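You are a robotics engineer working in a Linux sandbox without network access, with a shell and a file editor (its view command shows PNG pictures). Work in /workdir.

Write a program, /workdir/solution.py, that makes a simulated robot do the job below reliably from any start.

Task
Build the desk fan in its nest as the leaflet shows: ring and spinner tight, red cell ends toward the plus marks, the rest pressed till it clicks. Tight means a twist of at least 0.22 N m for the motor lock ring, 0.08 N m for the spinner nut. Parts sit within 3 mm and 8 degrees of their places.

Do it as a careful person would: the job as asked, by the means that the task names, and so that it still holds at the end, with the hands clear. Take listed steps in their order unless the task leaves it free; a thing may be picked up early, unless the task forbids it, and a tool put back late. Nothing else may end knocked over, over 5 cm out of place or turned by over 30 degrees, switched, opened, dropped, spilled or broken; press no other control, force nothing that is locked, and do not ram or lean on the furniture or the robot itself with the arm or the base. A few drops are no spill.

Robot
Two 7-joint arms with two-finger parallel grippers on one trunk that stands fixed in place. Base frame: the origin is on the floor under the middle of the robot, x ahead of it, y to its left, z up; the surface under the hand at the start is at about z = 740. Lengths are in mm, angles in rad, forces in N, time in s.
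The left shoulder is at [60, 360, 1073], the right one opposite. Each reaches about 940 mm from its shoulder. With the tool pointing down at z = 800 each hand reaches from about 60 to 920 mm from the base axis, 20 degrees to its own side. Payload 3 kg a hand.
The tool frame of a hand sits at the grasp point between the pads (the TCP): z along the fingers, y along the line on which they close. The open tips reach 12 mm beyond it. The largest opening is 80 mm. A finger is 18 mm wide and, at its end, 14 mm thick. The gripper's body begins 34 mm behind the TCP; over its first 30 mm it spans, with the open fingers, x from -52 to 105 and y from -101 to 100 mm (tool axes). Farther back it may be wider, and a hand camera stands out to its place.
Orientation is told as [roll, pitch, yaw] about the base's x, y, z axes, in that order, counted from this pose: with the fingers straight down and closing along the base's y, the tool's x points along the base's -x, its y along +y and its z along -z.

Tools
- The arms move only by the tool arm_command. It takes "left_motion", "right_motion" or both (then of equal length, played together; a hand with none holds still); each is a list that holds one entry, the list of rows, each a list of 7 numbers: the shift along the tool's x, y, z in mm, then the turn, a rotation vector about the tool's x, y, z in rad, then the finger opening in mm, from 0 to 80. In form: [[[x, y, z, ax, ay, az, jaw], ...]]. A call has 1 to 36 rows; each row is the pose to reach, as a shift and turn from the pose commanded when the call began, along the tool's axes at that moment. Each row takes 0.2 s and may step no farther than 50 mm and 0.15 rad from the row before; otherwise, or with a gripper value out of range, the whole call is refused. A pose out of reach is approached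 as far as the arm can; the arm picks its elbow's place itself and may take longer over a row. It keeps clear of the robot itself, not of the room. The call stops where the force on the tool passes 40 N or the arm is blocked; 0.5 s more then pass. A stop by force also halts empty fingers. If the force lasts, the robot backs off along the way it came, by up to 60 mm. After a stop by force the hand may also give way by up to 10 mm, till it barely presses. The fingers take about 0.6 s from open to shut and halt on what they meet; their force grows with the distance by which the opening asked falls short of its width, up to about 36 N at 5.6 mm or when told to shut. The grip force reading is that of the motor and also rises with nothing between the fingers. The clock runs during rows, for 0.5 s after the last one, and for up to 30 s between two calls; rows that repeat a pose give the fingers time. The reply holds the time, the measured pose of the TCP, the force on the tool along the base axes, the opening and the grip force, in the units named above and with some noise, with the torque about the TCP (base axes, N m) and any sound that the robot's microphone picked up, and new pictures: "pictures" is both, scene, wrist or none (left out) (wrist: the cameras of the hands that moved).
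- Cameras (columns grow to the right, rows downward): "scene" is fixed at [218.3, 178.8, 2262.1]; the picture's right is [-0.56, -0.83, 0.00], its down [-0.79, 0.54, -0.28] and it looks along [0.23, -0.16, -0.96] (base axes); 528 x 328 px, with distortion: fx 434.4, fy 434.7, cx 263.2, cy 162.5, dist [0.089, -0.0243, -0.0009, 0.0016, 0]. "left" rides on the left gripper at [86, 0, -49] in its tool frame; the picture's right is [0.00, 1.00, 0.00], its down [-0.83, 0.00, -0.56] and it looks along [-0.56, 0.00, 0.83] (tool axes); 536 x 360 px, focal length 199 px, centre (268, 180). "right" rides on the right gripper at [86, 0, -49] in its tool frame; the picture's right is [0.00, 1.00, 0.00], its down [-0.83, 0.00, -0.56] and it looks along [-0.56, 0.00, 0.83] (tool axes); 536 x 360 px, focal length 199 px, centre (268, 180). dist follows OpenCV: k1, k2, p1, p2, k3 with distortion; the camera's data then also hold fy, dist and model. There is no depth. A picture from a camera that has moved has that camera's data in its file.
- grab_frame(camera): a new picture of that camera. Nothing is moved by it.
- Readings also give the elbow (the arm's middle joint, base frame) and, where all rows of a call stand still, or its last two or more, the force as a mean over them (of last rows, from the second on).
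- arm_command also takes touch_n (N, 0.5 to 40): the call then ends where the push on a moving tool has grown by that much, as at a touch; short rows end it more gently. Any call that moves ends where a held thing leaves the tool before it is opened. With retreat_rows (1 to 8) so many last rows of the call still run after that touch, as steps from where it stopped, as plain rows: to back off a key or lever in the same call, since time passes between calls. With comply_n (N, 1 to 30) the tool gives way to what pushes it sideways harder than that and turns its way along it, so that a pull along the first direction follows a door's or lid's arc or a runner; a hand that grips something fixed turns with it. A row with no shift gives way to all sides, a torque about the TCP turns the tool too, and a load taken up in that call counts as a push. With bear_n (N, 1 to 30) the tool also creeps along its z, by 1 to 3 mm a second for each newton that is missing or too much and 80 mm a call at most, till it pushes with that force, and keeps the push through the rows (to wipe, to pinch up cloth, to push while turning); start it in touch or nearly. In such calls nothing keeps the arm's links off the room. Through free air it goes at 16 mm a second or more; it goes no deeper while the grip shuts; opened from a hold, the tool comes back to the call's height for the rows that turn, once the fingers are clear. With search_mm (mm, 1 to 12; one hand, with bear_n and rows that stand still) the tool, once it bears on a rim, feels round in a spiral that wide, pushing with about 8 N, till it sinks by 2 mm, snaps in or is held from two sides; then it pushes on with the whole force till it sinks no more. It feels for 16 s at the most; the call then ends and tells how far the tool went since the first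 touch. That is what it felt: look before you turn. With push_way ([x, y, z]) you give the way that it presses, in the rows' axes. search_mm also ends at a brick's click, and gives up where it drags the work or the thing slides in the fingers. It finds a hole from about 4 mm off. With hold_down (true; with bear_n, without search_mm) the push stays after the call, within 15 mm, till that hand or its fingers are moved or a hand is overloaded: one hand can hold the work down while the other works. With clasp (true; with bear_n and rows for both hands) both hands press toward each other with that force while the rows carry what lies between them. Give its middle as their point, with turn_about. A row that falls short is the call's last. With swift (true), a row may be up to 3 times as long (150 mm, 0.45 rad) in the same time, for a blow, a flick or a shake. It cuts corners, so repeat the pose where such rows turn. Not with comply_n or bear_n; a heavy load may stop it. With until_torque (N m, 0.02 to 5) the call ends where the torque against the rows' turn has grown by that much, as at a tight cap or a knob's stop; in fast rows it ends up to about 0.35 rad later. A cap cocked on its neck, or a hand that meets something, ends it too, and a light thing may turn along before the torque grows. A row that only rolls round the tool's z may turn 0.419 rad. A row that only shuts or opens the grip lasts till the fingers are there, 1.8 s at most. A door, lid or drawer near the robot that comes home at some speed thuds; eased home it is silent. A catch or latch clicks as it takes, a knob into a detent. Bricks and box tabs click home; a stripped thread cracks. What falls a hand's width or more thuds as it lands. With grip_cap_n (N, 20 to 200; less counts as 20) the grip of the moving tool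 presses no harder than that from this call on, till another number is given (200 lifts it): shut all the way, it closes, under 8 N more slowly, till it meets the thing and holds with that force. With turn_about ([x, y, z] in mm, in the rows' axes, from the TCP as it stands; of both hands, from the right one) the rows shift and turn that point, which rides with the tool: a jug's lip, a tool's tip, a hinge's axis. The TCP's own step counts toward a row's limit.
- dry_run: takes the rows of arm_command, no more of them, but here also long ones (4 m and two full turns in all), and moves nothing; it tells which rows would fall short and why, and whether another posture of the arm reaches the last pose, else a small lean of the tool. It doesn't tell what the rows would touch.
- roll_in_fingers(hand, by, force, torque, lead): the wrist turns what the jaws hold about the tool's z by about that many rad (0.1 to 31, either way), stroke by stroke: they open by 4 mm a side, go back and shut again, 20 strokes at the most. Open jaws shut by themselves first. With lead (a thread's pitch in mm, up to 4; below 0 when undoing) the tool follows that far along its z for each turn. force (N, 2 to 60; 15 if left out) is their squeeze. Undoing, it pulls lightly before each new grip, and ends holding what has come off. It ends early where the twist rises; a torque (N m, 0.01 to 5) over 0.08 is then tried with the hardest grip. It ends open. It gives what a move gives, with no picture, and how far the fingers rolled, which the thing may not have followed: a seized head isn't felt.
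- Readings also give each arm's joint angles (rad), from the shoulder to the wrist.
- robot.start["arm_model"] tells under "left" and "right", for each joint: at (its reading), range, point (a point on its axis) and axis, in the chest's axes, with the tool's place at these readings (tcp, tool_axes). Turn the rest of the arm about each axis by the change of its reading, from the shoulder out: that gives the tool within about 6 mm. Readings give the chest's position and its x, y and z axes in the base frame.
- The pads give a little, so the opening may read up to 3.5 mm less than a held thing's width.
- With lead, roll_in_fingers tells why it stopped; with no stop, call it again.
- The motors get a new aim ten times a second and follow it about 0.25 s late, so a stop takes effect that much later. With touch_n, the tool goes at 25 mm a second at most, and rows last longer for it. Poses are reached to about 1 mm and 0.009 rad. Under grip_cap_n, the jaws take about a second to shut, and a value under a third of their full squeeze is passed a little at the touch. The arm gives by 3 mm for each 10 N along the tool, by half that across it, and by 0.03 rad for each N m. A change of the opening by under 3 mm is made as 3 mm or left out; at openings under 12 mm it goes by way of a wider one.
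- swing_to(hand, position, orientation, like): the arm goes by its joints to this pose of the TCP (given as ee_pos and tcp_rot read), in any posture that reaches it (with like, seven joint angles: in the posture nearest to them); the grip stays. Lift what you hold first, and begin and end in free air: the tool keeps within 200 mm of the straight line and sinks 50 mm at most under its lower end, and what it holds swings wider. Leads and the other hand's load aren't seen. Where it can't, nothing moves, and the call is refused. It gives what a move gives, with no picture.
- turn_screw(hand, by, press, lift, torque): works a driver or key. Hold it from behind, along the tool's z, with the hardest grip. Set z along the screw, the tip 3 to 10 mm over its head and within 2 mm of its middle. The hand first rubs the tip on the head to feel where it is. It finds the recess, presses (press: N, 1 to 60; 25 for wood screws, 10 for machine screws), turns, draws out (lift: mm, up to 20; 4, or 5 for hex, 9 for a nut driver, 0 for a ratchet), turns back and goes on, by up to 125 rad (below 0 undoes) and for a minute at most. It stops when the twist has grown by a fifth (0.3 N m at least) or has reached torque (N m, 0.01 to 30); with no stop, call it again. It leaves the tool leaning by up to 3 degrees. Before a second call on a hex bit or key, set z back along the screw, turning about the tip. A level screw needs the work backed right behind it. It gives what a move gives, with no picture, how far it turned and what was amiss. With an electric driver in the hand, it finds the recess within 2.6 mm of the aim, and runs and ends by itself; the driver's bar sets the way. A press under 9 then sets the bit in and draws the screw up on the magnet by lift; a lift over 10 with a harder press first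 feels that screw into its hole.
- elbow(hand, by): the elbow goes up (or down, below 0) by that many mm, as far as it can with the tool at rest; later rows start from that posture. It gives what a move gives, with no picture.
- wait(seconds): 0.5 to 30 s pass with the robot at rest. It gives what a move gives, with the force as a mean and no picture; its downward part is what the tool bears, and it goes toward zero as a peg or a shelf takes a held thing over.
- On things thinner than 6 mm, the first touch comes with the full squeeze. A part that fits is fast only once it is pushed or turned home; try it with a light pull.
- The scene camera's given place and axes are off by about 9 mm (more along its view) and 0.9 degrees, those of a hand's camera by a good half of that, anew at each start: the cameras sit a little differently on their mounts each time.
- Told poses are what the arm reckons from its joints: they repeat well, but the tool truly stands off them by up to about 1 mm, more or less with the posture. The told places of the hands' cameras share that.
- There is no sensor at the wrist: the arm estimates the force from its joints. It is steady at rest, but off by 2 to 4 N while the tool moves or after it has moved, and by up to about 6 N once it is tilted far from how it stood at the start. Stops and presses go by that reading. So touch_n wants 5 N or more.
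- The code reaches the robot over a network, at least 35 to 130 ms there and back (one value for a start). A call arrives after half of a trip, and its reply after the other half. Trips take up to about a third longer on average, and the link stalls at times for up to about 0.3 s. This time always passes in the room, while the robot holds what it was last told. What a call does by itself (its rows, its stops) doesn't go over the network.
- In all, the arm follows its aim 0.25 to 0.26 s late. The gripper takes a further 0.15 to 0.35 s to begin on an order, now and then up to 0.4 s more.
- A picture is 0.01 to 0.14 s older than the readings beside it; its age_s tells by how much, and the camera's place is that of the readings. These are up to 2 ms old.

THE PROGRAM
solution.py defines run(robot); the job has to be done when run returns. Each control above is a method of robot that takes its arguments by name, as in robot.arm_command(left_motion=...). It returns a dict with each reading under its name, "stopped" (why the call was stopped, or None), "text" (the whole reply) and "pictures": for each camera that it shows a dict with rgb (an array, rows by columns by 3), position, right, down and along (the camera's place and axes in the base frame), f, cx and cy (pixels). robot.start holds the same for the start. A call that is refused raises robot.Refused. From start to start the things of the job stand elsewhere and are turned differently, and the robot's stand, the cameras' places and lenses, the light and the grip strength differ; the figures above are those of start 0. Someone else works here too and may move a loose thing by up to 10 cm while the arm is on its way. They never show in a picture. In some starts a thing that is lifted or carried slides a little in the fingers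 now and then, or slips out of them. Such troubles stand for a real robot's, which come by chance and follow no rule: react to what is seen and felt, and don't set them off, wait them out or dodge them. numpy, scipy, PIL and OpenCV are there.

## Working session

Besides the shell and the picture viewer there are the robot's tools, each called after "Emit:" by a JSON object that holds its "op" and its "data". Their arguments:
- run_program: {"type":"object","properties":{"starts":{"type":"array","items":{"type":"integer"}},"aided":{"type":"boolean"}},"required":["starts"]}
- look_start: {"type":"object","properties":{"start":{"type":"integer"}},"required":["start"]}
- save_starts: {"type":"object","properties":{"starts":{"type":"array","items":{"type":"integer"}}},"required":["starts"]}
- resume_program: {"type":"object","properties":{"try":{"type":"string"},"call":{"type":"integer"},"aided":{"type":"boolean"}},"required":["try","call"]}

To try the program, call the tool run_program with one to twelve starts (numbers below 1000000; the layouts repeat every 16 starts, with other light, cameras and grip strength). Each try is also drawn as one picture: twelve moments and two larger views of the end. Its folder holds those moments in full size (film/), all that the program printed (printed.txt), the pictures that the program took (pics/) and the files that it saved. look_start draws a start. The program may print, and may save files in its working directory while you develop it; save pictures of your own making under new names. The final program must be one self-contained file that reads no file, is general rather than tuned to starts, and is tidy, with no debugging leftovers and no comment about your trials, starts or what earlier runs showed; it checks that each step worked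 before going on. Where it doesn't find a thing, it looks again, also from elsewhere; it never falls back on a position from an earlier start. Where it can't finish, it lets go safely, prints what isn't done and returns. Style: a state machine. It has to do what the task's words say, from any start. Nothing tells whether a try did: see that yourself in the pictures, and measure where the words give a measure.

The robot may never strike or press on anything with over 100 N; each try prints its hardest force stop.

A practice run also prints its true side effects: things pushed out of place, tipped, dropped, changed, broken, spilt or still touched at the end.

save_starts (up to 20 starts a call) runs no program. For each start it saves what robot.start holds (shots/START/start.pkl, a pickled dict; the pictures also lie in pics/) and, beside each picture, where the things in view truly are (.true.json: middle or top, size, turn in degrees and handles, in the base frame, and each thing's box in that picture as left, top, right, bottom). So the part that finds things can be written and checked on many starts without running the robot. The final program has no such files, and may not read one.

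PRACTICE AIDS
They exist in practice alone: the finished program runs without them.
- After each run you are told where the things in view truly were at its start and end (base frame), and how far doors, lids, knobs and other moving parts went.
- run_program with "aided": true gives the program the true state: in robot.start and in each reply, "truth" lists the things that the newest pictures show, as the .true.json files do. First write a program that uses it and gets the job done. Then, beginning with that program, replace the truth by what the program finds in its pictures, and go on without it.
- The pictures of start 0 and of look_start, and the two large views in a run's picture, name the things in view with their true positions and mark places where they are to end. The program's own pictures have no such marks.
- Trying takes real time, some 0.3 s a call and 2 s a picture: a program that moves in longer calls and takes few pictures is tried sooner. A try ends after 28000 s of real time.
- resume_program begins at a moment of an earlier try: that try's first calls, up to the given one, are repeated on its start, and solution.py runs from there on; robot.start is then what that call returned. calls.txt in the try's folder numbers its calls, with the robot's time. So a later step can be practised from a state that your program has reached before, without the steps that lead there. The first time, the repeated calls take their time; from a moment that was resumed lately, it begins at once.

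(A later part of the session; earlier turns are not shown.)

```bash
cd /workdir && cat dev/trace.py dev/build.sh dev/tr.sh dev/ed.py dev/off.py; ls runs; ls runs/014*/ | head -30
```

```text
import sys, time, traceback, pickle
_call=Link.call
def call(self,control,**a):
    try: return _call(self,control,**a)
    finally:
        r=self.reply; h=a.get('hand') or ('left' if 'left_motion' in a else 'right')
        o={k:v for k,v in a.items() if not k.endswith('_motion') and k not in('hand','push_way','like','position','orientation')}
        n=len(a[h+'_motion'][0]) if h+'_motion' in a else 0
        extra=[l for l in r['text'].split('\n') if not l.startswith(('left_','right_','chest','clock','stops so','truth')) and 'joints allow' not in l and 'picture' not in l]
        JOB.ncall+=1
        with open('trace.txt','a') as f:
            print(f"{JOB.ncall} {JOB.tag()} {h[0]} t={r['clock']} n={n} {o or ''} p={r[h+'_ee_pos']} r={r[h+'_tcp_rot']} F={r[h+'_ft_force']} Tz={r[h+'_torque'][2]} w={r[h+'_grip_width']} q3={r[h+'_joint angles'][2]}"
                  +(f" H={JOB.height():.1f}" if JOB.hold is not None and JOB.plan else ''),' | '.join(extra)[:400],file=f)
Link.call=call
_vinit=View.__init__
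def vinit(s,arm):
    _vinit(s,arm); r=arm.link.reply
    rec={k:v for k,v in r.items() if k not in('pictures','text')}; pic=dict(r['pictures'][arm.side]); rgb=pic.pop('rgb')
    rec.update(pic=pic,hand=arm.side,tag=JOB.tag(),png=cv2.imencode('.png',rgb)[1],hold=None if JOB.hold is None else (JOB.hold.pos,JOB.hold.rot),ndone=len(JOB.done),ncall=JOB.ncall,
               fan=(JOB.fans[arm].pos,JOB.fans[arm].rot) if JOB.fans else None,part=JOB.plan and (JOB.plan.part.pose.pos,JOB.plan.part.pose.rot))
    with open('views.pkl','ab') as f: pickle.dump(rec,f)
View.__init__=vinit
_pp=pressing_pose
def pressing_pose(*a):
    t=_pp(*a); JOB.note('press at',np.round(t.pos,1),f'yaw {tool_yaw(t):.2f} pitch {tool_pitch(t):.2f}'); return t
class DevJob(Job):
    ncall=0; state='start'
    def tag(s): return f"{s.state}:{s.step.kind.name.replace(' ','_') if len(s.done)<len(STEPS) else 'end'}"
    def note(s,*a):
        with open('trace.txt','a') as f: print('#',*a,file=f)
def _wrapstate(name):
    f=getattr(Job,name)
    def g(s):
        s.state=name; t=time.process_time()
        try: r=f(s)
        except Setback as e: s.note('SETBACK',name,e); raise
        if name=='choose' and r is not State.FINISH:
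            p=s.plan; s.note('plan',p.arm.side,'final' if p.final else 'RELAY',np.round(p.tool.pos),p.grip.width,p.jaw,f'yaw {tool_yaw(p.tool):.2f} pitch {tool_pitch(p.tool):.2f} ->',np.round(p.goal.pos),f'yaw {tool_yaw(p.moved_to(p.goal)):.2f} cost {p.cost:.1f} cpu {time.process_time()-t:.1f}')
        if name=='calibrate':
            cal={}
            for a in s.arms:
                cal[a.side]=(a.mount.pos,a.mount.rot); cal['fan'+a.side]=(s.fans[a].pos,s.fans[a].rot); cal['white'+a.side]=a.white
                s.note('cal',a.side,np.round(s.fans[a].pos,2),round(s.fans[a].yaw,4),np.round(a.mount.pos,1))
            pickle.dump(cal,open('cal.pkl','wb'))
        if name=='measure': a=s.plan.arm; s.note('fan',a.side,np.round(s.fans[a].pos[:2],2),round(s.fans[a].yaw,4),'goal',np.round(s.plan.goal.pos[:2],2))
        if name=='survey': s.note('survey',[(p.kind.name[-6:],p.kind.fallen,*map(int,p.pose.pos[:2]),round(p.evidence,2)) for p in s.parts],f'cpu {time.process_time()-t:.1f}')
        return r
    setattr(DevJob,name,g)
for st in State: _wrapstate(st.name.lower())
def run(robot):
    global JOB
    JOB=DevJob(robot)
    try: JOB.run()
    except Exception: print(traceback.format_exc()[-900:])
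    print('clock',JOB.link.reply['clock'],'calls',JOB.ncall)
cd /workdir; cat src/p*.py "$@" > solution.py; python3 -m pyflakes solution.py 2>/dev/null | head; python3 -c "import solution"
# usage: tr.sh run from to
awk -v a=$2 -v b=$3 '/^[0-9]/{n=$1} n>=a&&n<=b' runs/$1/trace.txt | sed -E "s/ q3=[-0-9.]+//; s/Tz=[-0-9.]+ //; s/'//g; s/stopped in row ([0-9]+) \([a-z]+ hand\): the force on the tool changed by as much as was asked.*/TOUCH\1/" | cut -c1-${4:-200}
def sub(f,a,b,n=1):
    f='/workdir/src/'+f if '/' not in f else f
    s=open(f).read(); assert a in s,(f,a); open(f,'w').write(s.replace(a,b) if n==0 else s.replace(a,b,n))
"""offline harness"""
import sys,glob,os,pickle,time; sys.path.insert(0,'/workdir/dev')
from vl import views as _views, rgb as _rgb, mont
import types
def load(*files):
    m=types.ModuleType('S'); sys.modules['S']=m
    exec(compile(''.join(open('/workdir/src/'+f+'.py').read() for f in files),'S','exec'),m.__dict__); return m
S=load(*[os.path.basename(f)[:-3] for f in sorted(glob.glob('/workdir/src/p*.py')) if 'job' not in f])
np=S.np; cv2=S.cv2
class FakeLink: pass
def arms_for(d):
    l=FakeLink(); l.reply=pickle.load(open('/workdir/shots/0/start.pkl','rb'))
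    A={h:S.Arm(l,h) for h in('left','right')}
    f=f'/workdir/runs/{d}/cal.pkl'; cal=pickle.load(open(f,'rb')) if os.path.exists(f) else {}
    for h,a in A.items(): a.mount=S.Pose(*cal[h]) if h in cal else S.Pose(np.zeros(3),np.eye(3))
    for h,a in A.items(): a.white=cal.get('white'+h,np.ones(3,np.float32))
    return A
def mk(rec,A):
    a=A[rec['hand']]; a.link.reply=dict(rec,pictures={rec['hand']:dict(rec['pic'],rgb=_rgb(rec))})
    v=S.View(a); v.tag=rec['tag']; v.truth=rec.get('truth',[]); v.rec=rec; return v
def run_views(d,pick=lambda i,r:True):
    A=arms_for(d); return A,[mk(r,A) for i,r in enumerate(_views(d)) if pick(i,r)]
RUNS=[os.path.basename(os.path.dirname(f)) for f in sorted(glob.glob('/workdir/runs/*/views.pkl'))]

PAL=dict(MINT=(180,255,200),BLACK=(0,0,0),GREEN=(0,90,0),TEAL=(0,255,230),SKY=(130,190,255),BLUE=(0,0,255),PINK=(255,140,200),RED=(255,0,0),ORANGE=(255,140,0),GOLD=(255,255,0),DARK=(70,70,70),PALE=(255,255,255))
def labels(v):
    im=np.zeros(v.rgb.shape,np.uint8); im[:]=(120,0,120)
    for c in S.Colour: im[v.mask((c,))>0]=PAL[c.name]
    im[v.open==0]//=2
    return im
def true_pose(t):
    R=S.spin(np.radians(t['yaw'])); z=t['foot_top_z'][0]
    return S.Pose(np.array([t['centre'][0],t['centre'][1],740. if abs(z-740)<1.5 else z])-(R@[3.5,0.3,0] if 'propeller' in t['name'] else 0),R)
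KIND={k.name:k for k in S.KINDS if not k.fallen}
def overlay(v,kind,pose,half=None,size=330):
    p=pose.point([0,0,kind.tall/2]); c=v.project(p); half=half or max(max(kind.half)*1.35,kind.tall*0.6)+3
    s=half*199/max(v.camera.local(p)[2],30); k=size/2/s
    im=cv2.warpAffine(v.rgb.astype(np.uint8),np.array([[1/k,0,c[0]-s],[0,1/k,c[1]-s]]),(size,size),flags=cv2.INTER_CUBIC|cv2.WARP_INVERSE_MAP)
    im=(255*(im/255.)**0.75).astype(np.uint8)
    for patch in kind.looks:
        _,px,n=S.outline(v,patch,pose)
        for q in px: cv2.circle(im,tuple(np.rint((q-c+s)*k*8).astype(int)),8,(255,255,0) if patch.colours else (255,0,0),-1,cv2.LINE_AA,3)
    return im
002_start1
003_start9
004_start9
005_start9
006_start9
007_start9
008_start9
009_start25
009_start9
010_start41
010_start57
010_start9
011_start2
011_start8
012_start0
012_start1
012_start11
012_start3
012_start5
012_start8
013_start10
013_start12
013_start13
013_start14
013_start15
013_start2
013_start4
013_start6
013_start7
013_start9
014_start14
014_start7
runs/014_start14/:
cal.pkl
calls.txt
film
film.png
pics
printed.txt
solution.py
trace.txt
views.pkl

runs/014_start7/:
cal.pkl
calls.txt
film
film.png
pics
printed.txt
solution.py
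trace.txt
views.pkl
```

View /workdir/start0/pics/000_scene.png

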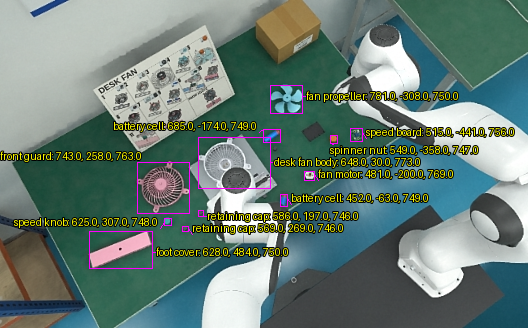

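```bash
cd /workdir && ls start0/pics; grep -n '^#' runs/014_start14/trace.txt | cut -c1-220 | head -60; sh dev/tr.sh 014_start14 60 215 230 | grep -E 'insert|screw|press' | head -90
```

```text
000_left.json
000_left.png
000_right.json
000_right.png
000_scene.json
000_scene.png
47:# cal left [684.99  29.61 740.  ] -0.0036 [-2.2  1.9 -7.9]
48:# cal right [683.92  28.4  740.  ] -0.0076 [ 5.5 -3.1  8.2]
59:# survey [(' guard', 0, 730, 272, 4.62), (' cover', 0, 596, 450, 1.5), ('peller', 0, 846, -218, 1.3), (' board', 0, 520, -292, 1.59), (' motor', 0, 720, -383, 1.45), ('k ring', 0, 451, -64, 1.39), ('y cell', 0, 510, -
61:# plan right final [ 721. -383.  769.] 28 44.0 yaw -1.09 pitch 0.00 -> [684.  28. 749.] yaw -0.01 cost 0.3 cpu 0.0
64:# fan right [683.58  28.37] -0.0071 goal [683.58  28.37]
84:# press at [683.6  28.4 819. ] yaw -0.01 pitch 0.00
93:# plan left final [451. -64. 758.] 52.5 68.5 yaw -1.57 pitch 0.00 -> [685.  30. 756.] yaw -1.31 cost 3.7 cpu 0.1
96:# fan left [685.62  28.64] -0.0051 goal [685.62  28.64]
119:# press at [685.6  28.6 788. ] yaw -1.33 pitch 0.00
126:# plan right final [ 846. -218.  769.] 32 48.0 yaw 0.52 pitch -0.24 -> [685.  27. 778.] yaw 1.30 cost 2.0 cpu 0.1
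129:# fan right [683.9   27.94] -0.0044 goal [683.9   27.94]
149:# press at [683.9  27.9 811. ] yaw 1.31 pitch 0.00
156:# plan right final [ 595. -124.  756.] 26 42.0 yaw 1.05 pitch 0.00 -> [684.  28. 799.] yaw 1.30 cost 0.1 cpu 0.1
160:# fan right [683.74  28.52] -0.0055 goal [683.74  28.52]
185:# press at [683.7  28.5 825. ] yaw 1.23 pitch 0.00
192:# plan left final [731. 273. 784.] 42 58.0 yaw -1.30 pitch 0.00 -> [685.  30. 786.] yaw -1.31 cost 0.1 cpu 0.1
195:# fan left [685.38  28.99] -0.0022 goal [685.38  28.99]
214:# press at [685.4  29.  844. ] yaw -1.31 pitch 0.00
221:# plan left RELAY [833.   4. 762.] 16 32.0 yaw 2.88 pitch 0.45 -> [790. 240. 740.] yaw -2.88 cost 11.5 cpu 1.2
237:# plan left final [790. 240. 755.] 16 32.0 yaw -2.09 pitch 0.00 -> [747.  90. 790.] yaw -2.36 cost 0.7 cpu 0.2
241:# fan left [684.65  29.56] -0.0049 goal [746.45  90.76]
261:# press at [746.5  90.8 815. ] yaw -2.36 pitch 0.00
268:# SETBACK press it is not in its place
283:# survey [(' cover', 0, 596, 450, 1.5), (' board', 0, 519, -292, 1.58), ('y cell', 0, 510, -150, 0.79), ('d knob', 0, 491, 233, 0.74), ('y cell', 0, 800, -345, 0.72), ('ng cap', 0, 458, 109, 0.67), ('holder', 0, 613,
285:# plan left final [547. 263. 755.] 16 32.0 yaw -2.09 pitch 0.00 -> [746.  91. 790.] yaw -2.36 cost 0.7 cpu 0.3
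288:# fan left [684.93  28.39] -0.0078 goal [746.91  89.4 ]
369:# SETBACK insert it does not go into its place
390:# survey [(' cover', 0, 596, 450, 1.5), (' board', 0, 520, -292, 1.65), ('y cell', 0, 510, -150, 0.84), ('d knob', 0, 491, 233, 0.73), ('ng cap', 0, 459, 110, 0.71), ('ng cap', 0, 490, 1, 0.65), ('holder', 0, 613, -3
392:# plan left final [548. 261. 755.] 16 32.0 yaw -2.09 pitch 0.00 -> [747.  89. 790.] yaw -2.36 cost 0.7 cpu 0.2
395:# fan left [685.1   28.73] -0.002 goal [746.73  90.1 ]
476:# SETBACK insert it does not go into its place
497:# survey [(' cover', 0, 596, 450, 1.5), (' board', 0, 519, -292, 1.8), ('y cell', 0, 510, -150, 0.92), ('d knob', 0, 491, 233, 0.73), ('ng cap', 0, 459, 110, 0.71), ('ng cap', 0, 489, 1, 0.7), ('y cell', 0, 799, -345
499:# plan left final [548. 261. 755.] 16 32.0 yaw -2.09 pitch 0.00 -> [747.  90. 790.] yaw -2.36 cost 0.7 cpu 0.3
502:# fan left [684.85  28.82] -0.0035 goal [746.57  90.1 ]
583:# SETBACK insert it does not go into its place
604:# survey [(' cover', 0, 596, 450, 1.5), (' board', 0, 519, -292, 1.54), ('y cell', 0, 800, -345, 0.84), ('y cell', 0, 510, -150, 0.81), ('d knob', 0, 491, 233, 0.73), ('ng cap', 0, 489, 1, 0.66), ('holder', 0, 613, -
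606:# plan left final [549. 261. 755.] 16 32.0 yaw -2.09 pitch 0.00 -> [747.  90. 790.] yaw -2.36 cost 0.7 cpu 0.3
609:# fan left [684.66  29.22] -0.0018 goal [746.27  90.61]
690:# SETBACK insert it does not go into its place
711:# survey [(' cover', 0, 596, 450, 1.5), (' board', 0, 520, -292, 1.77), ('y cell', 0, 510, -149, 0.91), ('y cell', 0, 799, -343, 0.81), ('d knob', 0, 491, 233, 0.71), ('ng cap', 0, 459, 109, 0.71), ('ng cap', 0, 489,
713:# plan left final [550. 261. 755.] 16 32.0 yaw -2.09 pitch 0.00 -> [746.  91. 790.] yaw -2.36 cost 0.7 cpu 0.2
716:# fan left [684.61  28.78] -0.0029 goal [746.29  90.1 ]
797:# SETBACK insert it does not go into its place
818:# survey [(' cover', 0, 596, 450, 1.5), (' board', 0, 520, -292, 1.51), ('y cell', 0, 510, -149, 0.87), ('d knob', 0, 492, 233, 0.75), ('y cell', 0, 799, -345, 0.68), ('ng cap', 0, 459, 109, 0.65), ('holder', 0, 612,
820:# plan left final [551. 261. 755.] 16 32.0 yaw -2.09 pitch 0.00 -> [746.  90. 790.] yaw -2.36 cost 0.7 cpu 0.2
823:# fan left [684.8   28.43] -0.0049 goal [746.6   89.62]
904:# SETBACK insert it does not go into its place
70 insert:fan_motor r t=140.2 n=2  p=[682.9, 28.6, 805.8] r=[0.002, -0.002, -0.011] F=[0.5, 1.0, -0.5] w=27.4 H=28.3 
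71 insert:fan_motor r t=141.4 n=3 {pictures: wrist} p=[683.1, 28.4, 798.6] r=[0.002, -0.002, -0.002] F=[-0.4, 0.9, 0.5] w=27.4 H=21.1 
72 insert:fan_motor r t=142.1 n=1  p=[683.6, 28.7, 794.0] r=[0.002, -0.002, -0.002] F=[-0.4, 0.6, -0.1] w=27.4 H=16.5 
73 insert:fan_motor r t=144.4 n=9 {touch_n: 7} p=[683.2, 28.0, 778.0] r=[0.002, -0.002, -0.002] F=[-0.6, 1.1, -0.7] w=27.4 H=0.5 
74 insert:fan_motor r t=146.2 n=6 {bear_n: 8} p=[684.0, 28.7, 777.7] r=[0.002, -0.003, -0.011] F=[-3.3, -1.1, 6.8] w=27.4 H=0.2 
75 insert:fan_motor r t=148.3 n=8 {bear_n: 12.0} p=[684.3, 28.9, 777.6] r=[0.004, -0.005, -0.011] F=[-2.6, -0.9, 10.8] w=27.4 H=0.1 
76 insert:fan_motor r t=150.9 n=3  p=[684.3, 29.0, 777.7] r=[0.002, -0.003, -0.011] F=[-0.5, 0.4, -0.3] w=35.4 H=0.2 
77 insert:fan_motor r t=152.4 n=5  p=[683.8, 28.4, 800.5] r=[0.002, -0.003, -0.011] F=[0.2, 1.2, -1.4] w=35.4 
78 insert:fan_motor r t=153.2 n=1  p=[683.4, 29.2, 807.5] r=[0.002, -0.003, -0.011] F=[-0.5, 0.5, -1.3] w=35.4 
# press at [683.6  28.4 819. ] yaw -0.01 pitch 0.00
79 press:fan_motor r t=154.4 n=1  p=[683.4, 28.3, 840.7] r=[0.002, -0.003, -0.002] F=[-0.3, 0.4, -0.4] w=0.0 
80 press:fan_motor r t=155.4 n=2  p=[683.1, 28.5, 827.4] r=[0.002, -0.002, -0.012] F=[0.1, 0.2, 0.3] w=0.0 
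81 press:fan_motor r t=157.9 n=10 {bear_n: 8} p=[684.0, 28.6, 818.8] r=[0.004, -0.007, -0.01] F=[-1.8, 0.4, 8.0] w=0.0 
82 press:fan_motor r t=160.0 n=8 {bear_n: 30} p=[685.5, 29.8, 818.9] r=[0.009, -0.016, -0.011] F=[-8.2, -3.8, 31.2] w=0.0 
83 press:fan_motor r t=161.6 n=5  p=[683.3, 28.2, 830.4] r=[0.002, -0.002, -0.011] F=[-0.5, 0.4, -0.6] w=0.0 
84 press:fan_motor r t=162.5 n=2  p=[684.9, 28.9, 849.5] r=[0.002, -0.002, -0.011] F=[-0.1, 1.4, -1.2] w=0.0 
99 insert:motor_lock_ring l t=188.4 n=5  p=[685.6, 27.9, 794.2] r=[0.003, 0.0, -1.314] F=[1.7, -1.7, 0.5] w=52.0 H=20.6 
100 insert:motor_lock_ring l t=189.5 n=3 {pictures: wrist} p=[685.3, 29.0, 787.5] r=[0.003, 0.0, -1.314] F=[2.6, -0.5, 0.4] w=52.0 H=13.9 
101 insert:motor_lock_ring l t=190.3 n=1  p=[685.4, 27.9, 783.4] r=[0.003, 0.0, -1.314] F=[2.5, 0.5, -0.4] w=52.0 H=9.8 
102 insert:motor_lock_ring l t=192.8 n=10 {bear_n: 6} p=[685.5, 28.6, 778.1] r=[0.003, 0.0, -1.314] F=[0.0, 0.7, 6.1] w=52.0 H=4.5 
103 screw:motor_lock_ring l t=232.1 n=0 {by: 9.42477796076938, force: 30, torque: 0.3, lead: 2} p=[684.7, 29.6, 776.2] r=[0.017, -0.007, -1.309] F=[2.5, 0.1, -0.9] w=66.1 fingers rolled: 9.425 | strokes: 5
104 screw:motor_lock_ring l t=232.8 n=1  p=[685.7, 28.2, 776.1] r=[0.009, -0.003, -1.318] F=[2.9, 0.4, -0.7] w=66.1 
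105 screw:motor_lock_ring l t=273.9 n=0 {by: 9.42477796076938, force: 30, torque: 0.3, lead: 2} p=[684.7, 30.1, 774.1] r=[0.014, -0.002, -1.328] F=[3.0, -1.3, -0.1] w=66.1 fingers rolled: 9.425 | strokes: 5
106 screw:motor_lock_ring l t=274.7 n=1  p=[686.2, 28.7, 774.1] r=[0.005, 0.002, -1.311] F=[1.7, -0.6, 0.8] w=66.1 
107 screw:motor_lock_ring l t=286.7 n=0 {by: 9.42477796076938, force: 30, torque: 0.3, lead: 2} p=[684.7, 28.2, 773.9] r=[0.002, 0.004, -1.561] F=[3.1, -0.5, 0.2] w=65.9 fingers rolled: 0.192 | strokes: 2 | stopped: the twist at t
108 screw:motor_lock_ring l t=287.7 n=2  p=[686.1, 28.4, 773.8] r=[0.009, -0.002, -1.311] F=[2.8, -0.8, -1.6] w=65.9 
109 screw:motor_lock_ring l t=299.3 n=0 {by: 9.42477796076938, force: 30, torque: 0.3, lead: 2} p=[685.3, 26.9, 773.6] r=[0.007, 0.0, -1.333] F=[3.0, -1.4, 1.0] w=65.8 fingers rolled: 0.017 | strokes: 2 | stopped: the twist at the
110 screw:motor_lock_ring l t=300.9 n=5  p=[685.3, 27.4, 803.5] r=[0.007, 0.0, -1.333] F=[2.1, -1.7, -1.6] w=65.8 
# press at [685.6  28.6 788. ] yaw -1.33 pitch 0.00
111 press:motor_lock_ring l t=302.1 n=1  p=[685.7, 28.9, 803.1] r=[-0.002, 0.004, -1.333] F=[1.4, -1.2, -0.3] w=22.1 
112 press:motor_lock_ring l t=302.9 n=1  p=[685.9, 28.8, 796.8] r=[-0.002, 0.004, -1.333] F=[2.2, -0.3, -0.4] w=22.1 
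113 press:motor_lock_ring l t=305.4 n=10 {bear_n: 8} p=[686.0, 28.8, 788.4] r=[0.0, 0.002, -1.335] F=[-1.0, 1.2, 7.2] w=21.8 
114 press:motor_lock_ring l t=306.9 n=5  p=[686.1, 28.4, 815.2] r=[-0.002, 0.002, -1.333] F=[3.9, -0.2, -0.2] w=22.1 
129 insert:fan_propeller r t=333.1 n=1  p=[684.1, 28.1, 850.4] r=[0.002, -0.236, 1.309] F=[1.7, 0.7, -2.1] w=31.5 H=43.1 
130 insert:fan_propeller r t=334.2 n=3 {pictures: wrist} p=[684.1, 28.1, 843.3] r=[0.002, -0.236, 1.309] F=[2.0, 1.2, -0.6] w=31.5 H=36.0 
131 insert:fan_propeller r t=335.0 n=1  p=[684.2, 27.9, 839.0] r=[0.002, -0.236, 1.309] F=[2.3, 1.1, -0.6] w=31.5 H=31.7 
132 insert:fan_propeller r t=338.5 n=15 {touch_n: 7} p=[684.3, 28.0, 807.5] r=[-0.005, -0.246, 1.311] F=[0.6, -0.5, 0.7] w=31.5 H=0.2 
133 insert:fan_propeller r t=340.3 n=6 {bear_n: 8} p=[684.4, 28.2, 807.2] r=[-0.004, -0.246, 1.311] F=[-2.2, -1.9, 7.9] w=31.5 H=-0.1 
134 insert:fan_propeller r t=342.4 n=8 {bear_n: 12.0} p=[684.5, 28.2, 807.2] r=[-0.004, -0.248, 1.311] F=[-3.8, -3.0, 11.4] w=31.5 H=-0.1 
135 insert:fan_propeller r t=344.1 n=3  p=[684.5, 28.1, 807.2] r=[-0.005, -0.244, 1.311] F=[0.7, -0.1, 0.5] w=39.5 H=-0.1 
136 insert:fan_propeller r t=345.7 n=5  p=[684.5, 27.9, 830.7] r=[-0.005, -0.244, 1.309] F=[1.2, 0.8, -1.1] w=39.5 
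137 insert:fan_propeller r t=346.4 n=1  p=[684.4, 28.1, 837.2] r=[-0.005, -0.244, 1.311] F=[1.0, 0.6, -1.7] w=39.5 
# press at [683.9  27.9 811. ] yaw 1.31 pitch 0.00
138 press:fan_propeller r t=347.4 n=2  p=[683.3, 28.0, 848.2] r=[0.007, 0.002, 1.307] F=[1.5, 0.7, -1.0] w=13.4 
139 press:fan_propeller r t=349.3 n=7  p=[683.4, 28.5, 819.7] r=[-0.002, 0.004, 1.309] F=[0.6, 0.8, 0.5] w=13.4 
140 press:fan_propeller r t=351.9 n=10 {bear_n: 8} p=[684.2, 28.5, 810.8] r=[0.0, 0.002, 1.309] F=[-2.3, -1.8, 7.9] w=13.8 
141 press:fan_propeller r t=354.0 n=8 {bear_n: 30} p=[684.5, 28.6, 810.8] r=[-0.002, 0.0, 1.309] F=[-9.7, -8.1, 30.2] w=14.2 
142 press:fan_propeller r t=355.5 n=5  p=[683.7, 28.5, 824.7] r=[-0.002, 0.004, 1.309] F=[0.7, 0.9, -1.1] w=13.4 
143 press:fan_propeller r t=356.5 n=2  p=[683.9, 28.4, 840.9] r=[-0.002, 0.004, 1.309] F=[0.3, 0.4, -1.9] w=13.4 
157 insert:spinner_nut r t=374.5 n=1  p=[684.4, 28.2, 836.7] r=[0.003, 0.0, 1.304] F=[-0.1, 0.1, -0.5] w=24.8 H=21.5 
158 insert:spinner_nut r t=375.7 n=3 {pictures: wrist} p=[684.3, 28.4, 830.2] r=[0.002, 0.0, 1.304] F=[0.7, 0.1, 1.0] w=24.8 H=15.0 
159 insert:spinner_nut r t=376.4 n=1  p=[684.3, 28.6, 826.1] r=[0.002, 0.0, 1.304] F=[1.1, 0.0, 1.1] w=24.8 H=10.9 
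160 insert:spinner_nut r t=379.0 n=10 {bear_n: 5} p=[684.2, 28.6, 820.4] r=[0.002, 0.0, 1.304] F=[-0.2, -1.1, 5.4] w=24.8 H=5.2 
161 screw:spinner_nut r t=418.2 n=0 {by: 9.42477796076938, force: 20, torque: 0.12, lead: 1} p=[684.4, 29.5, 819.7] r=[0.003, -0.007, 1.297] F=[1.2, 0.3, 0.1] w=39.0 fingers rolled: 9.425 | strokes: 5
162 screw:spinner_nut r t=418.9 n=1  p=[684.1, 28.7, 819.7] r=[0.003, -0.007, 1.297] F=[1.3, 0.7, 0.2] w=39.0 
163 screw:spinner_nut r t=459.1 n=0 {by: 9.42477796076938, force: 20, torque: 0.12, lead: 1} p=[685.1, 29.3, 818.7] r=[-0.009, -0.012, 1.297] F=[1.0, 0.0, -0.7] w=39.0 fingers rolled: 9.425 | strokes: 5
164 screw:spinner_nut r t=459.8 n=1  p=[684.3, 28.3, 818.9] r=[-0.002, -0.001, 1.297] F=[1.4, 0.6, -0.4] w=39.0 
165 screw:spinner_nut r t=499.5 n=0 {by: 9.42477796076938, force: 20, torque: 0.12, lead: 1} p=[684.8, 28.2, 816.9] r=[0.005, 0.0, 1.295] F=[1.0, -1.0, -0.3] w=39.0 fingers rolled: 9.425 | strokes: 5
166 screw:spinner_nut r t=500.2 n=1  p=[683.8, 28.7, 817.1] r=[0.006, 0.0, 1.304] F=[1.2, -0.9, -0.8] w=39.0 
167 screw:spinner_nut r t=547.2 n=0 {by: 9.42477796076938, force: 20, torque: 0.12, lead: 1} p=[684.4, 28.2, 815.9] r=[0.007, -0.002, 1.335] F=[1.4, 1.6, 0.2] w=39.0 fingers rolled: 9.093 | strokes: 6 | stopped: the twist at the w
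168 screw:spinner_nut r t=547.9 n=1  p=[683.5, 28.0, 815.3] r=[0.002, -0.002, 1.302] F=[1.5, 1.4, 1.1] w=39.0 
169 screw:spinner_nut r t=560.0 n=0 {by: 9.42477796076938, force: 20, torque: 0.12, lead: 1} p=[684.1, 28.0, 815.5] r=[0.002, -0.002, 1.234] F=[1.8, 0.2, -1.2] w=39.0 fingers rolled: 0.035 | strokes: 2 | stopped: the twist at the 
170 screw:spinner_nut r t=561.5 n=5  p=[684.1, 28.0, 845.1] r=[0.002, -0.002, 1.234] F=[1.0, 0.4, -1.0] w=39.0 
# press at [683.7  28.5 825. ] yaw 1.23 pitch 0.00
171 press:spinner_nut r t=562.7 n=1  p=[684.0, 28.0, 847.1] r=[0.002, -0.002, 1.234] F=[1.2, 0.7, -0.9] w=0.0 
172 press:spinner_nut r t=563.7 n=2  p=[684.0, 29.0, 834.4] r=[0.002, -0.002, 1.234] F=[0.7, 0.4, 1.3] w=0.0 
173 press:spinner_nut r t=566.2 n=10 {bear_n: 8} p=[683.8, 29.0, 825.1] r=[0.0, -0.002, 1.234] F=[-1.8, -0.8, 8.4] w=0.0 
174 press:spinner_nut r t=567.7 n=5  p=[683.7, 28.6, 851.7] r=[0.002, -0.002, 1.234] F=[0.3, 0.5, 0.6] w=0.0 
189 insert:front_guard l t=594.5 n=1  p=[685.2, 28.7, 857.0] r=[0.0, -0.004, -1.309] F=[1.0, -1.1, 1.3] w=40.5 H=26.1 
190 insert:front_guard l t=595.7 n=3 {pictures: wrist} p=[685.0, 29.0, 850.2] r=[0.0, -0.004, -1.309] F=[3.0, -0.6, 0.9] w=40.5 H=19.3 
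191 insert:front_guard l t=596.4 n=1  p=[685.3, 28.8, 846.3] r=[0.0, -0.004, -1.309] F=[2.6, 0.6, -0.9] w=40.5 H=15.4 
192 insert:front_guard l t=598.8 n=9 {touch_n: 7} p=[685.8, 29.1, 831.2] r=[0.0, -0.004, -1.309] F=[3.1, -1.2, 1.5] w=40.5 H=0.3 
193 insert:front_guard l t=600.5 n=6 {bear_n: 8} p=[686.2, 28.8, 830.9] r=[0.002, -0.005, -1.309] F=[2.1, -0.5, 5.7] w=40.5 H=-0.0 
194 insert:front_guard l t=602.7 n=8 {bear_n: 12.0} p=[686.3, 28.6, 830.8] r=[0.002, -0.005, -1.311] F=[1.7, 0.1, 9.0] w=40.5 H=-0.1 
195 insert:front_guard l t=604.6 n=3  p=[686.2, 28.7, 830.8] r=[0.002, -0.005, -1.311] F=[2.2, -1.1, 0.8] w=49.4 H=-0.1 
196 insert:front_guard l t=606.2 n=5  p=[684.9, 29.4, 855.0] r=[0.002, -0.005, -1.311] F=[2.9, -1.1, -0.2] w=49.4 
# press at [685.4  29.  844. ] yaw -1.31 pitch 0.00
197 press:front_guard l t=607.6 n=1  p=[685.9, 28.6, 866.8] r=[-0.003, 0.004, -1.311] F=[3.5, -0.5, -0.6] w=0.0 
198 press:front_guard l t=608.5 n=2  p=[686.2, 28.5, 853.3] r=[-0.003, 0.004, -1.311] F=[4.2, -1.1, 0.4] w=0.0 
199 press:front_guard l t=611.1 n=10 {bear_n: 8} p=[686.3, 28.9, 844.1] r=[-0.002, 0.004, -1.311] F=[-0.5, 1.0, 8.6] w=0.0 
200 press:front_guard l t=613.2 n=8 {bear_n: 30} p=[686.4, 28.8, 844.1] r=[0.005, -0.002, -1.306] F=[-9.5, 5.8, 29.5] w=0.0 
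201 press:front_guard l t=614.8 n=5  p=[686.2, 28.6, 857.7] r=[0.002, 0.002, -1.306] F=[2.4, -0.4, -2.1] w=0.0 
202 press:front_guard l t=615.7 n=2  p=[685.8, 28.4, 874.0] r=[0.002, 0.002, -1.306] F=[1.8, -1.2, -1.2] w=0.0 
```

```bash
cd /workdir && grep -E 'screw:.*stopped' runs/014_start14/trace.txt runs/014_start7/trace.txt | sed -E 's/.*(screw:[a-z_]+).*fingers rolled/\1/' | cut -c1-300; sh dev/tr.sh 014_start14 218 250 230; grep -n 'press:retaining' runs/014_start7/trace.txt | head -8 | cut -c1-220; cat runs/014_start14/printed.txt | tail -30 | cut -c1-400
```

```text
screw:motor_lock_ring: 0.192 | strokes: 2 | stopped: the twist at the wrist rose to the torque asked for
screw:motor_lock_ring: 0.017 | strokes: 2 | stopped: the twist at the wrist rose to the torque asked for
screw:spinner_nut: 9.093 | strokes: 6 | stopped: the twist at the wrist rose to the torque asked for
screw:spinner_nut: 0.035 | strokes: 2 | stopped: the twist at the wrist rose to the torque asked for
screw:motor_lock_ring: 0.192 | strokes: 2 | stopped: the twist at the wrist rose to the torque asked for
screw:motor_lock_ring: 0.035 | strokes: 2 | stopped: the twist at the wrist rose to the torque asked for
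screw:spinner_nut: 8.587 | strokes: 5 | stopped: the twist at the wrist rose to the torque asked for
screw:spinner_nut: 0.035 | strokes: 2 | stopped: the twist at the wrist rose to the torque asked for
218 measure:retaining_cap l t=643.1 n=5  p=[786.9, 238.6, 889.6] r=[0.002, 0.445, -2.881] F=[1.9, -0.6, -0.9] w=31.7 
219 measure:retaining_cap l t=645.7 n=10  p=[546.8, 14.8, 889.6] r=[-0.003, 0.005, -2.355] F=[2.7, -0.9, -0.2] w=79.7 
220 measure:retaining_cap l t=646.6 n=2 {pictures: wrist} p=[547.4, 14.7, 860.0] r=[-0.003, 0.005, -2.356] F=[2.6, -0.5, -0.6] w=79.7 
# fan left [684.65  29.56] -0.0049 goal [746.45  90.76]
221 approach:retaining_cap l t=647.4 n=1  p=[547.3, 14.7, 888.8] r=[-0.005, 0.003, -2.356] F=[3.3, -2.1, -1.6] w=79.7 
222 approach:retaining_cap l t=649.8 n=9  p=[760.8, 188.3, 889.2] r=[0.0, -0.002, -2.098] F=[1.9, -1.0, -0.3] w=79.7 
223 approach:retaining_cap l t=651.5 n=6 {pictures: wrist} p=[759.6, 187.9, 794.3] r=[0.0, 0.002, -2.1] F=[1.1, -0.2, 1.1] w=79.7 
224 approach:retaining_cap l t=652.7 n=3 {pictures: wrist} p=[790.4, 240.2, 783.8] r=[-0.002, -0.001, -2.092] F=[2.0, -0.4, -1.2] w=79.7 
225 pick:retaining_cap l t=654.7 n=1  p=[789.9, 238.7, 770.8] r=[-0.004, -0.001, -2.092] F=[2.5, 0.7, -0.6] w=32.3 
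226 pick:retaining_cap l t=656.2 n=5 {touch_n: 12} p=[790.1, 238.6, 760.2] r=[-0.004, -0.001, -2.092] F=[3.7, -1.2, 0.4] w=32.3 
227 pick:retaining_cap l t=657.2 n=2 {touch_n: 12} p=[789.6, 238.7, 754.5] r=[0.003, 0.002, -2.092] F=[2.7, 1.3, 0.4] w=32.3 
228 pick:retaining_cap l t=658.9 n=3 {pictures: wrist} p=[790.2, 239.0, 754.8] r=[0.003, 0.002, -2.092] F=[2.6, 0.8, -0.2] w=14.9 
229 carry:retaining_cap l t=660.9 n=7  p=[789.7, 239.6, 839.2] r=[0.003, 0.002, -2.092] F=[2.8, -1.2, -2.4] w=14.9 H=34.4 
230 carry:retaining_cap l t=662.8 n=7  p=[746.2, 90.9, 839.3] r=[0.005, 0.0, -2.356] F=[1.8, -0.8, -0.1] w=14.9 H=34.5 
231 insert:retaining_cap l t=663.6 n=1  p=[746.4, 90.8, 828.6] r=[0.005, 0.0, -2.365] F=[2.2, -0.3, 0.9] w=14.9 H=23.8 
232 insert:retaining_cap l t=664.7 n=3 {pictures: wrist} p=[746.2, 90.7, 821.0] r=[0.005, 0.0, -2.365] F=[2.2, -1.6, 2.1] w=14.9 H=16.2 
233 insert:retaining_cap l t=665.5 n=1  p=[746.3, 90.8, 816.7] r=[0.007, 0.0, -2.356] F=[2.7, -1.3, 0.2] w=14.9 H=11.9 
234 insert:retaining_cap l t=667.4 n=7 {touch_n: 7} p=[746.1, 91.1, 805.3] r=[0.005, 0.0, -2.356] F=[1.7, -1.6, 0.9] w=14.9 H=0.5 
235 insert:retaining_cap l t=669.1 n=6 {bear_n: 8} p=[746.4, 91.0, 804.9] r=[0.009, 0.002, -2.356] F=[1.1, -0.8, 7.0] w=14.9 H=0.1 
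236 insert:retaining_cap l t=671.3 n=8 {bear_n: 12.0} p=[747.3, 91.2, 803.1] r=[0.007, 0.002, -2.355] F=[0.0, 3.0, 11.6] w=14.9 H=-1.7 heard: snap
237 insert:retaining_cap l t=673.6 n=3  p=[746.7, 90.8, 804.2] r=[0.005, 0.0, -2.356] F=[2.5, 0.7, 0.6] w=23.8 H=-0.6 
238 insert:retaining_cap l t=675.2 n=5  p=[745.7, 90.6, 827.0] r=[0.005, 0.0, -2.356] F=[2.4, -0.2, -1.4] w=23.8 
239 insert:retaining_cap l t=675.9 n=1  p=[747.5, 90.8, 833.2] r=[0.005, 0.0, -2.356] F=[1.6, -0.8, -1.3] w=23.8 
# press at [746.5  90.8 815. ] yaw -2.36 pitch 0.00
240 press:retaining_cap l t=677.2 n=1  p=[746.6, 90.7, 836.8] r=[-0.007, 0.001, -2.356] F=[2.2, -0.7, -1.0] w=0.0 
241 press:retaining_cap l t=678.1 n=2  p=[746.9, 90.8, 824.3] r=[-0.007, 0.001, -2.356] F=[1.0, -0.4, 1.1] w=0.0 
242 press:retaining_cap l t=680.6 n=10 {bear_n: 8} p=[747.3, 91.0, 815.2] r=[-0.007, 0.001, -2.356] F=[-2.5, 1.6, 7.5] w=0.0 
243 press:retaining_cap l t=682.8 n=8 {bear_n: 30} p=[754.7, 96.4, 809.9] r=[0.012, 0.012, -2.354] F=[6.8, 11.2, 27.2] w=0.0 
244 press:retaining_cap l t=684.3 n=5  p=[747.7, 90.7, 821.7] r=[0.0, 0.0, -2.356] F=[3.0, -1.9, -1.5] w=0.0 
245 press:retaining_cap l t=685.3 n=2  p=[755.1, 96.4, 839.7] r=[0.012, 0.011, -2.356] F=[2.1, -0.9, -1.3] w=0.0 
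# SETBACK press it is not in its place
246 recover:retaining_cap l t=686.8 n=3  p=[754.9, 96.2, 840.0] r=[0.012, 0.011, -2.356] F=[2.2, -0.6, -1.2] w=8.0 
247 recover:retaining_cap l t=687.7 n=2  p=[754.2, 95.9, 865.5] r=[0.014, 0.011, -2.356] F=[2.0, -0.7, -0.2] w=8.0 
248 recover:retaining_cap l t=688.8 n=2  p=[754.0, 96.4, 930.3] r=[0.012, 0.011, -2.356] F=[2.4, -0.7, -0.5] w=8.0 
249 recover:retaining_cap l t=693.3 n=19  p=[400.5, 559.7, 1050.5] r=[0.005, 0.001, 0.0] F=[2.7, -1.1, -0.9] w=80.0 
250 recover:retaining_cap l t=695.1 n=0  p=[400.5, 560.0, 1050.1] r=[-0.002, 0.002, 0.0] F=[2.7, -0.3, 0.6] w=80.0 
276:253 press:retaining_cap l t=695.3 n=1  p=[745.6, 240.5, 837.1] r=[0.002, -0.004, -2.351] F=[1.6, 0.7, -1.2] Tz=-0.02 w=0.0 q3=0.38 
277:254 press:retaining_cap l t=696.3 n=2  p=[746.3, 240.3, 824.1] r=[0.002, -0.004, -2.351] F=[1.7, 0.1, 2.2] Tz=0.0 w=0.0 q3=0.374 
278:255 press:retaining_cap l t=699.0 n=10 {'bear_n': 8} p=[746.8, 240.9, 814.2] r=[0.002, 0.0, -2.351] F=[-3.7, 1.1, 9.1] Tz=-0.04 w=0.0 q3=0.367 
279:256 press:retaining_cap l t=701.2 n=8 {'bear_n': 30} p=[754.0, 246.7, 808.8] r=[0.01, 0.018, -2.351] F=[4.9, 9.3, 26.9] Tz=-0.04 w=0.0 q3=0.354 
280:257 press:retaining_cap l t=702.8 n=5  p=[746.7, 240.9, 821.5] r=[0.0, 0.005, -2.356] F=[0.3, -1.1, 1.4] Tz=0.05 w=0.0 q3=0.37 
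281:258 press:retaining_cap l t=703.8 n=2  p=[753.9, 246.6, 838.5] r=[0.014, 0.014, -2.347] F=[0.4, -0.6, -0.3] Tz=0.03 w=0.0 q3=0.374 
788:744 press:retaining_cap l t=1474.2 n=1  p=[746.4, 240.1, 837.0] r=[0.002, 0.005, -2.365] F=[-0.4, 0.0, 1.1] Tz=0.07 w=0.0 q3=0.157 
789:745 press:retaining_cap l t=1475.3 n=2  p=[746.3, 240.4, 824.1] r=[-0.007, 0.004, -2.365] F=[-0.7, -1.5, 3.3] Tz=0.06 w=0.0 q3=0.152 
retaining cap: it is not in its place
retaining cap: it does not go into its place
retaining cap: it does not go into its place
retaining cap: it does not go into its place
retaining cap: it does not go into its place
retaining cap: it does not go into its place
retaining cap: it does not go into its place
Not done: retaining cap, retaining cap, retaining cap, retaining cap, centre cap, battery cell, battery cell, speed board, foot cover, speed knob
clock 1605.1 calls 868
```

```bash
cd /workdir && ls runs/013_start2 runs/012_start0; for r in 013_start2 013_start4; do echo == $r; grep -E 'cell|cover|knob|board|centre' runs/$r/trace.txt | grep -vE 'n=0' | sed -E "s/ q3=[-0-9.]+//; s/Tz=[-0-9.]+ //; s/'//g" | grep -E 'bear_n|snap|pop|touch' | cut -c1-230 | head -60; done
```

```text
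runs/012_start0:
cal.pkl
calls.txt
film
film.png
map.png
pics
printed.txt
solution.py
survey0.pkl
survey1.pkl
trace.txt
views.pkl

runs/013_start2:
cal.pkl
calls.txt
film
film.png
map.png
pics
printed.txt
solution.py
survey0.pkl
survey1.pkl
trace.txt
views.pkl
== 013_start2
152 pick:centre_cap l t=281.5 n=2 {touch_n: 12} p=[418.0, 392.0, 759.6] r=[-0.002, -0.002, -0.002] F=[0.3, -1.1, -0.6] w=45.8 
153 pick:centre_cap l t=282.5 n=2 {touch_n: 12} p=[417.7, 391.9, 754.5] r=[-0.002, -0.002, -0.002] F=[-0.1, 0.3, 1.0] w=45.8 
167 pick:battery_cell r t=304.9 n=5 {touch_n: 12} p=[483.4, -394.7, 763.2] r=[-0.002, -0.002, -0.525] F=[-0.4, 0.4, 0.1] w=34.6 
168 pick:battery_cell r t=305.9 n=2 {touch_n: 12} p=[483.4, -394.2, 758.2] r=[-0.002, -0.004, -0.525] F=[-0.4, 0.1, -0.1] w=34.6 
181 pick:speed_board r t=325.4 n=6 {touch_n: 12} p=[759.3, -305.0, 769.7] r=[0.0, 0.0, -0.492] F=[-0.2, -0.4, -0.9] w=22.1 
182 pick:speed_board r t=326.2 n=1 {touch_n: 12} p=[759.3, -304.8, 765.5] r=[0.0, 0.0, -0.492] F=[-0.5, -0.6, 0.3] w=22.1 
198 pick:speed_knob l t=357.5 n=5 {touch_n: 12} p=[512.2, 284.0, 760.6] r=[0.0, 0.002, -0.002] F=[0.1, 0.3, 0.1] w=40.0 
199 pick:speed_knob l t=358.3 n=1 {touch_n: 12} p=[512.4, 283.9, 756.4] r=[0.0, 0.002, -0.002] F=[-0.3, -0.6, -0.1] w=40.0 
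== 013_start4
127 pick:centre_cap l t=225.3 n=2 {touch_n: 12} p=[439.2, 224.7, 759.5] r=[0.0, 0.0, 0.0] F=[0.0, 0.6, -0.6] w=45.8 
128 pick:centre_cap l t=226.3 n=2 {touch_n: 12} p=[438.9, 224.6, 754.2] r=[0.0, 0.0, 0.0] F=[-0.2, -0.2, -1.1] w=45.8 
141 pick:battery_cell r t=248.4 n=5 {touch_n: 12} p=[746.3, -164.5, 761.3] r=[0.0, 0.0, -0.122] F=[-0.7, 1.5, 1.6] w=79.9 
142 pick:battery_cell r t=249.2 n=1 {touch_n: 12} p=[746.4, -164.4, 757.8] r=[0.0, 0.0, -0.122] F=[-3.0, 0.0, 1.5] w=79.9 
162 pick:foot_cover l t=279.4 n=5 {touch_n: 12} p=[504.9, 410.7, 767.2] r=[0.002, 0.002, -0.438] F=[-1.7, 0.4, -0.2] w=63.5 
163 pick:foot_cover l t=280.4 n=2 {touch_n: 12} p=[504.8, 411.1, 762.3] r=[0.002, 0.002, -0.438] F=[-1.4, 0.7, -0.5] w=63.5 
177 pick:speed_knob r t=304.5 n=5 {touch_n: 12} p=[351.6, 149.6, 761.2] r=[-0.002, 0.004, 0.0] F=[-1.7, 1.0, 3.2] w=40.0 
178 pick:speed_knob r t=305.5 n=2 {touch_n: 12} p=[351.7, 149.3, 755.9] r=[0.003, -0.003, 0.0] F=[-1.4, -1.2, 1.5] w=40.0 
```

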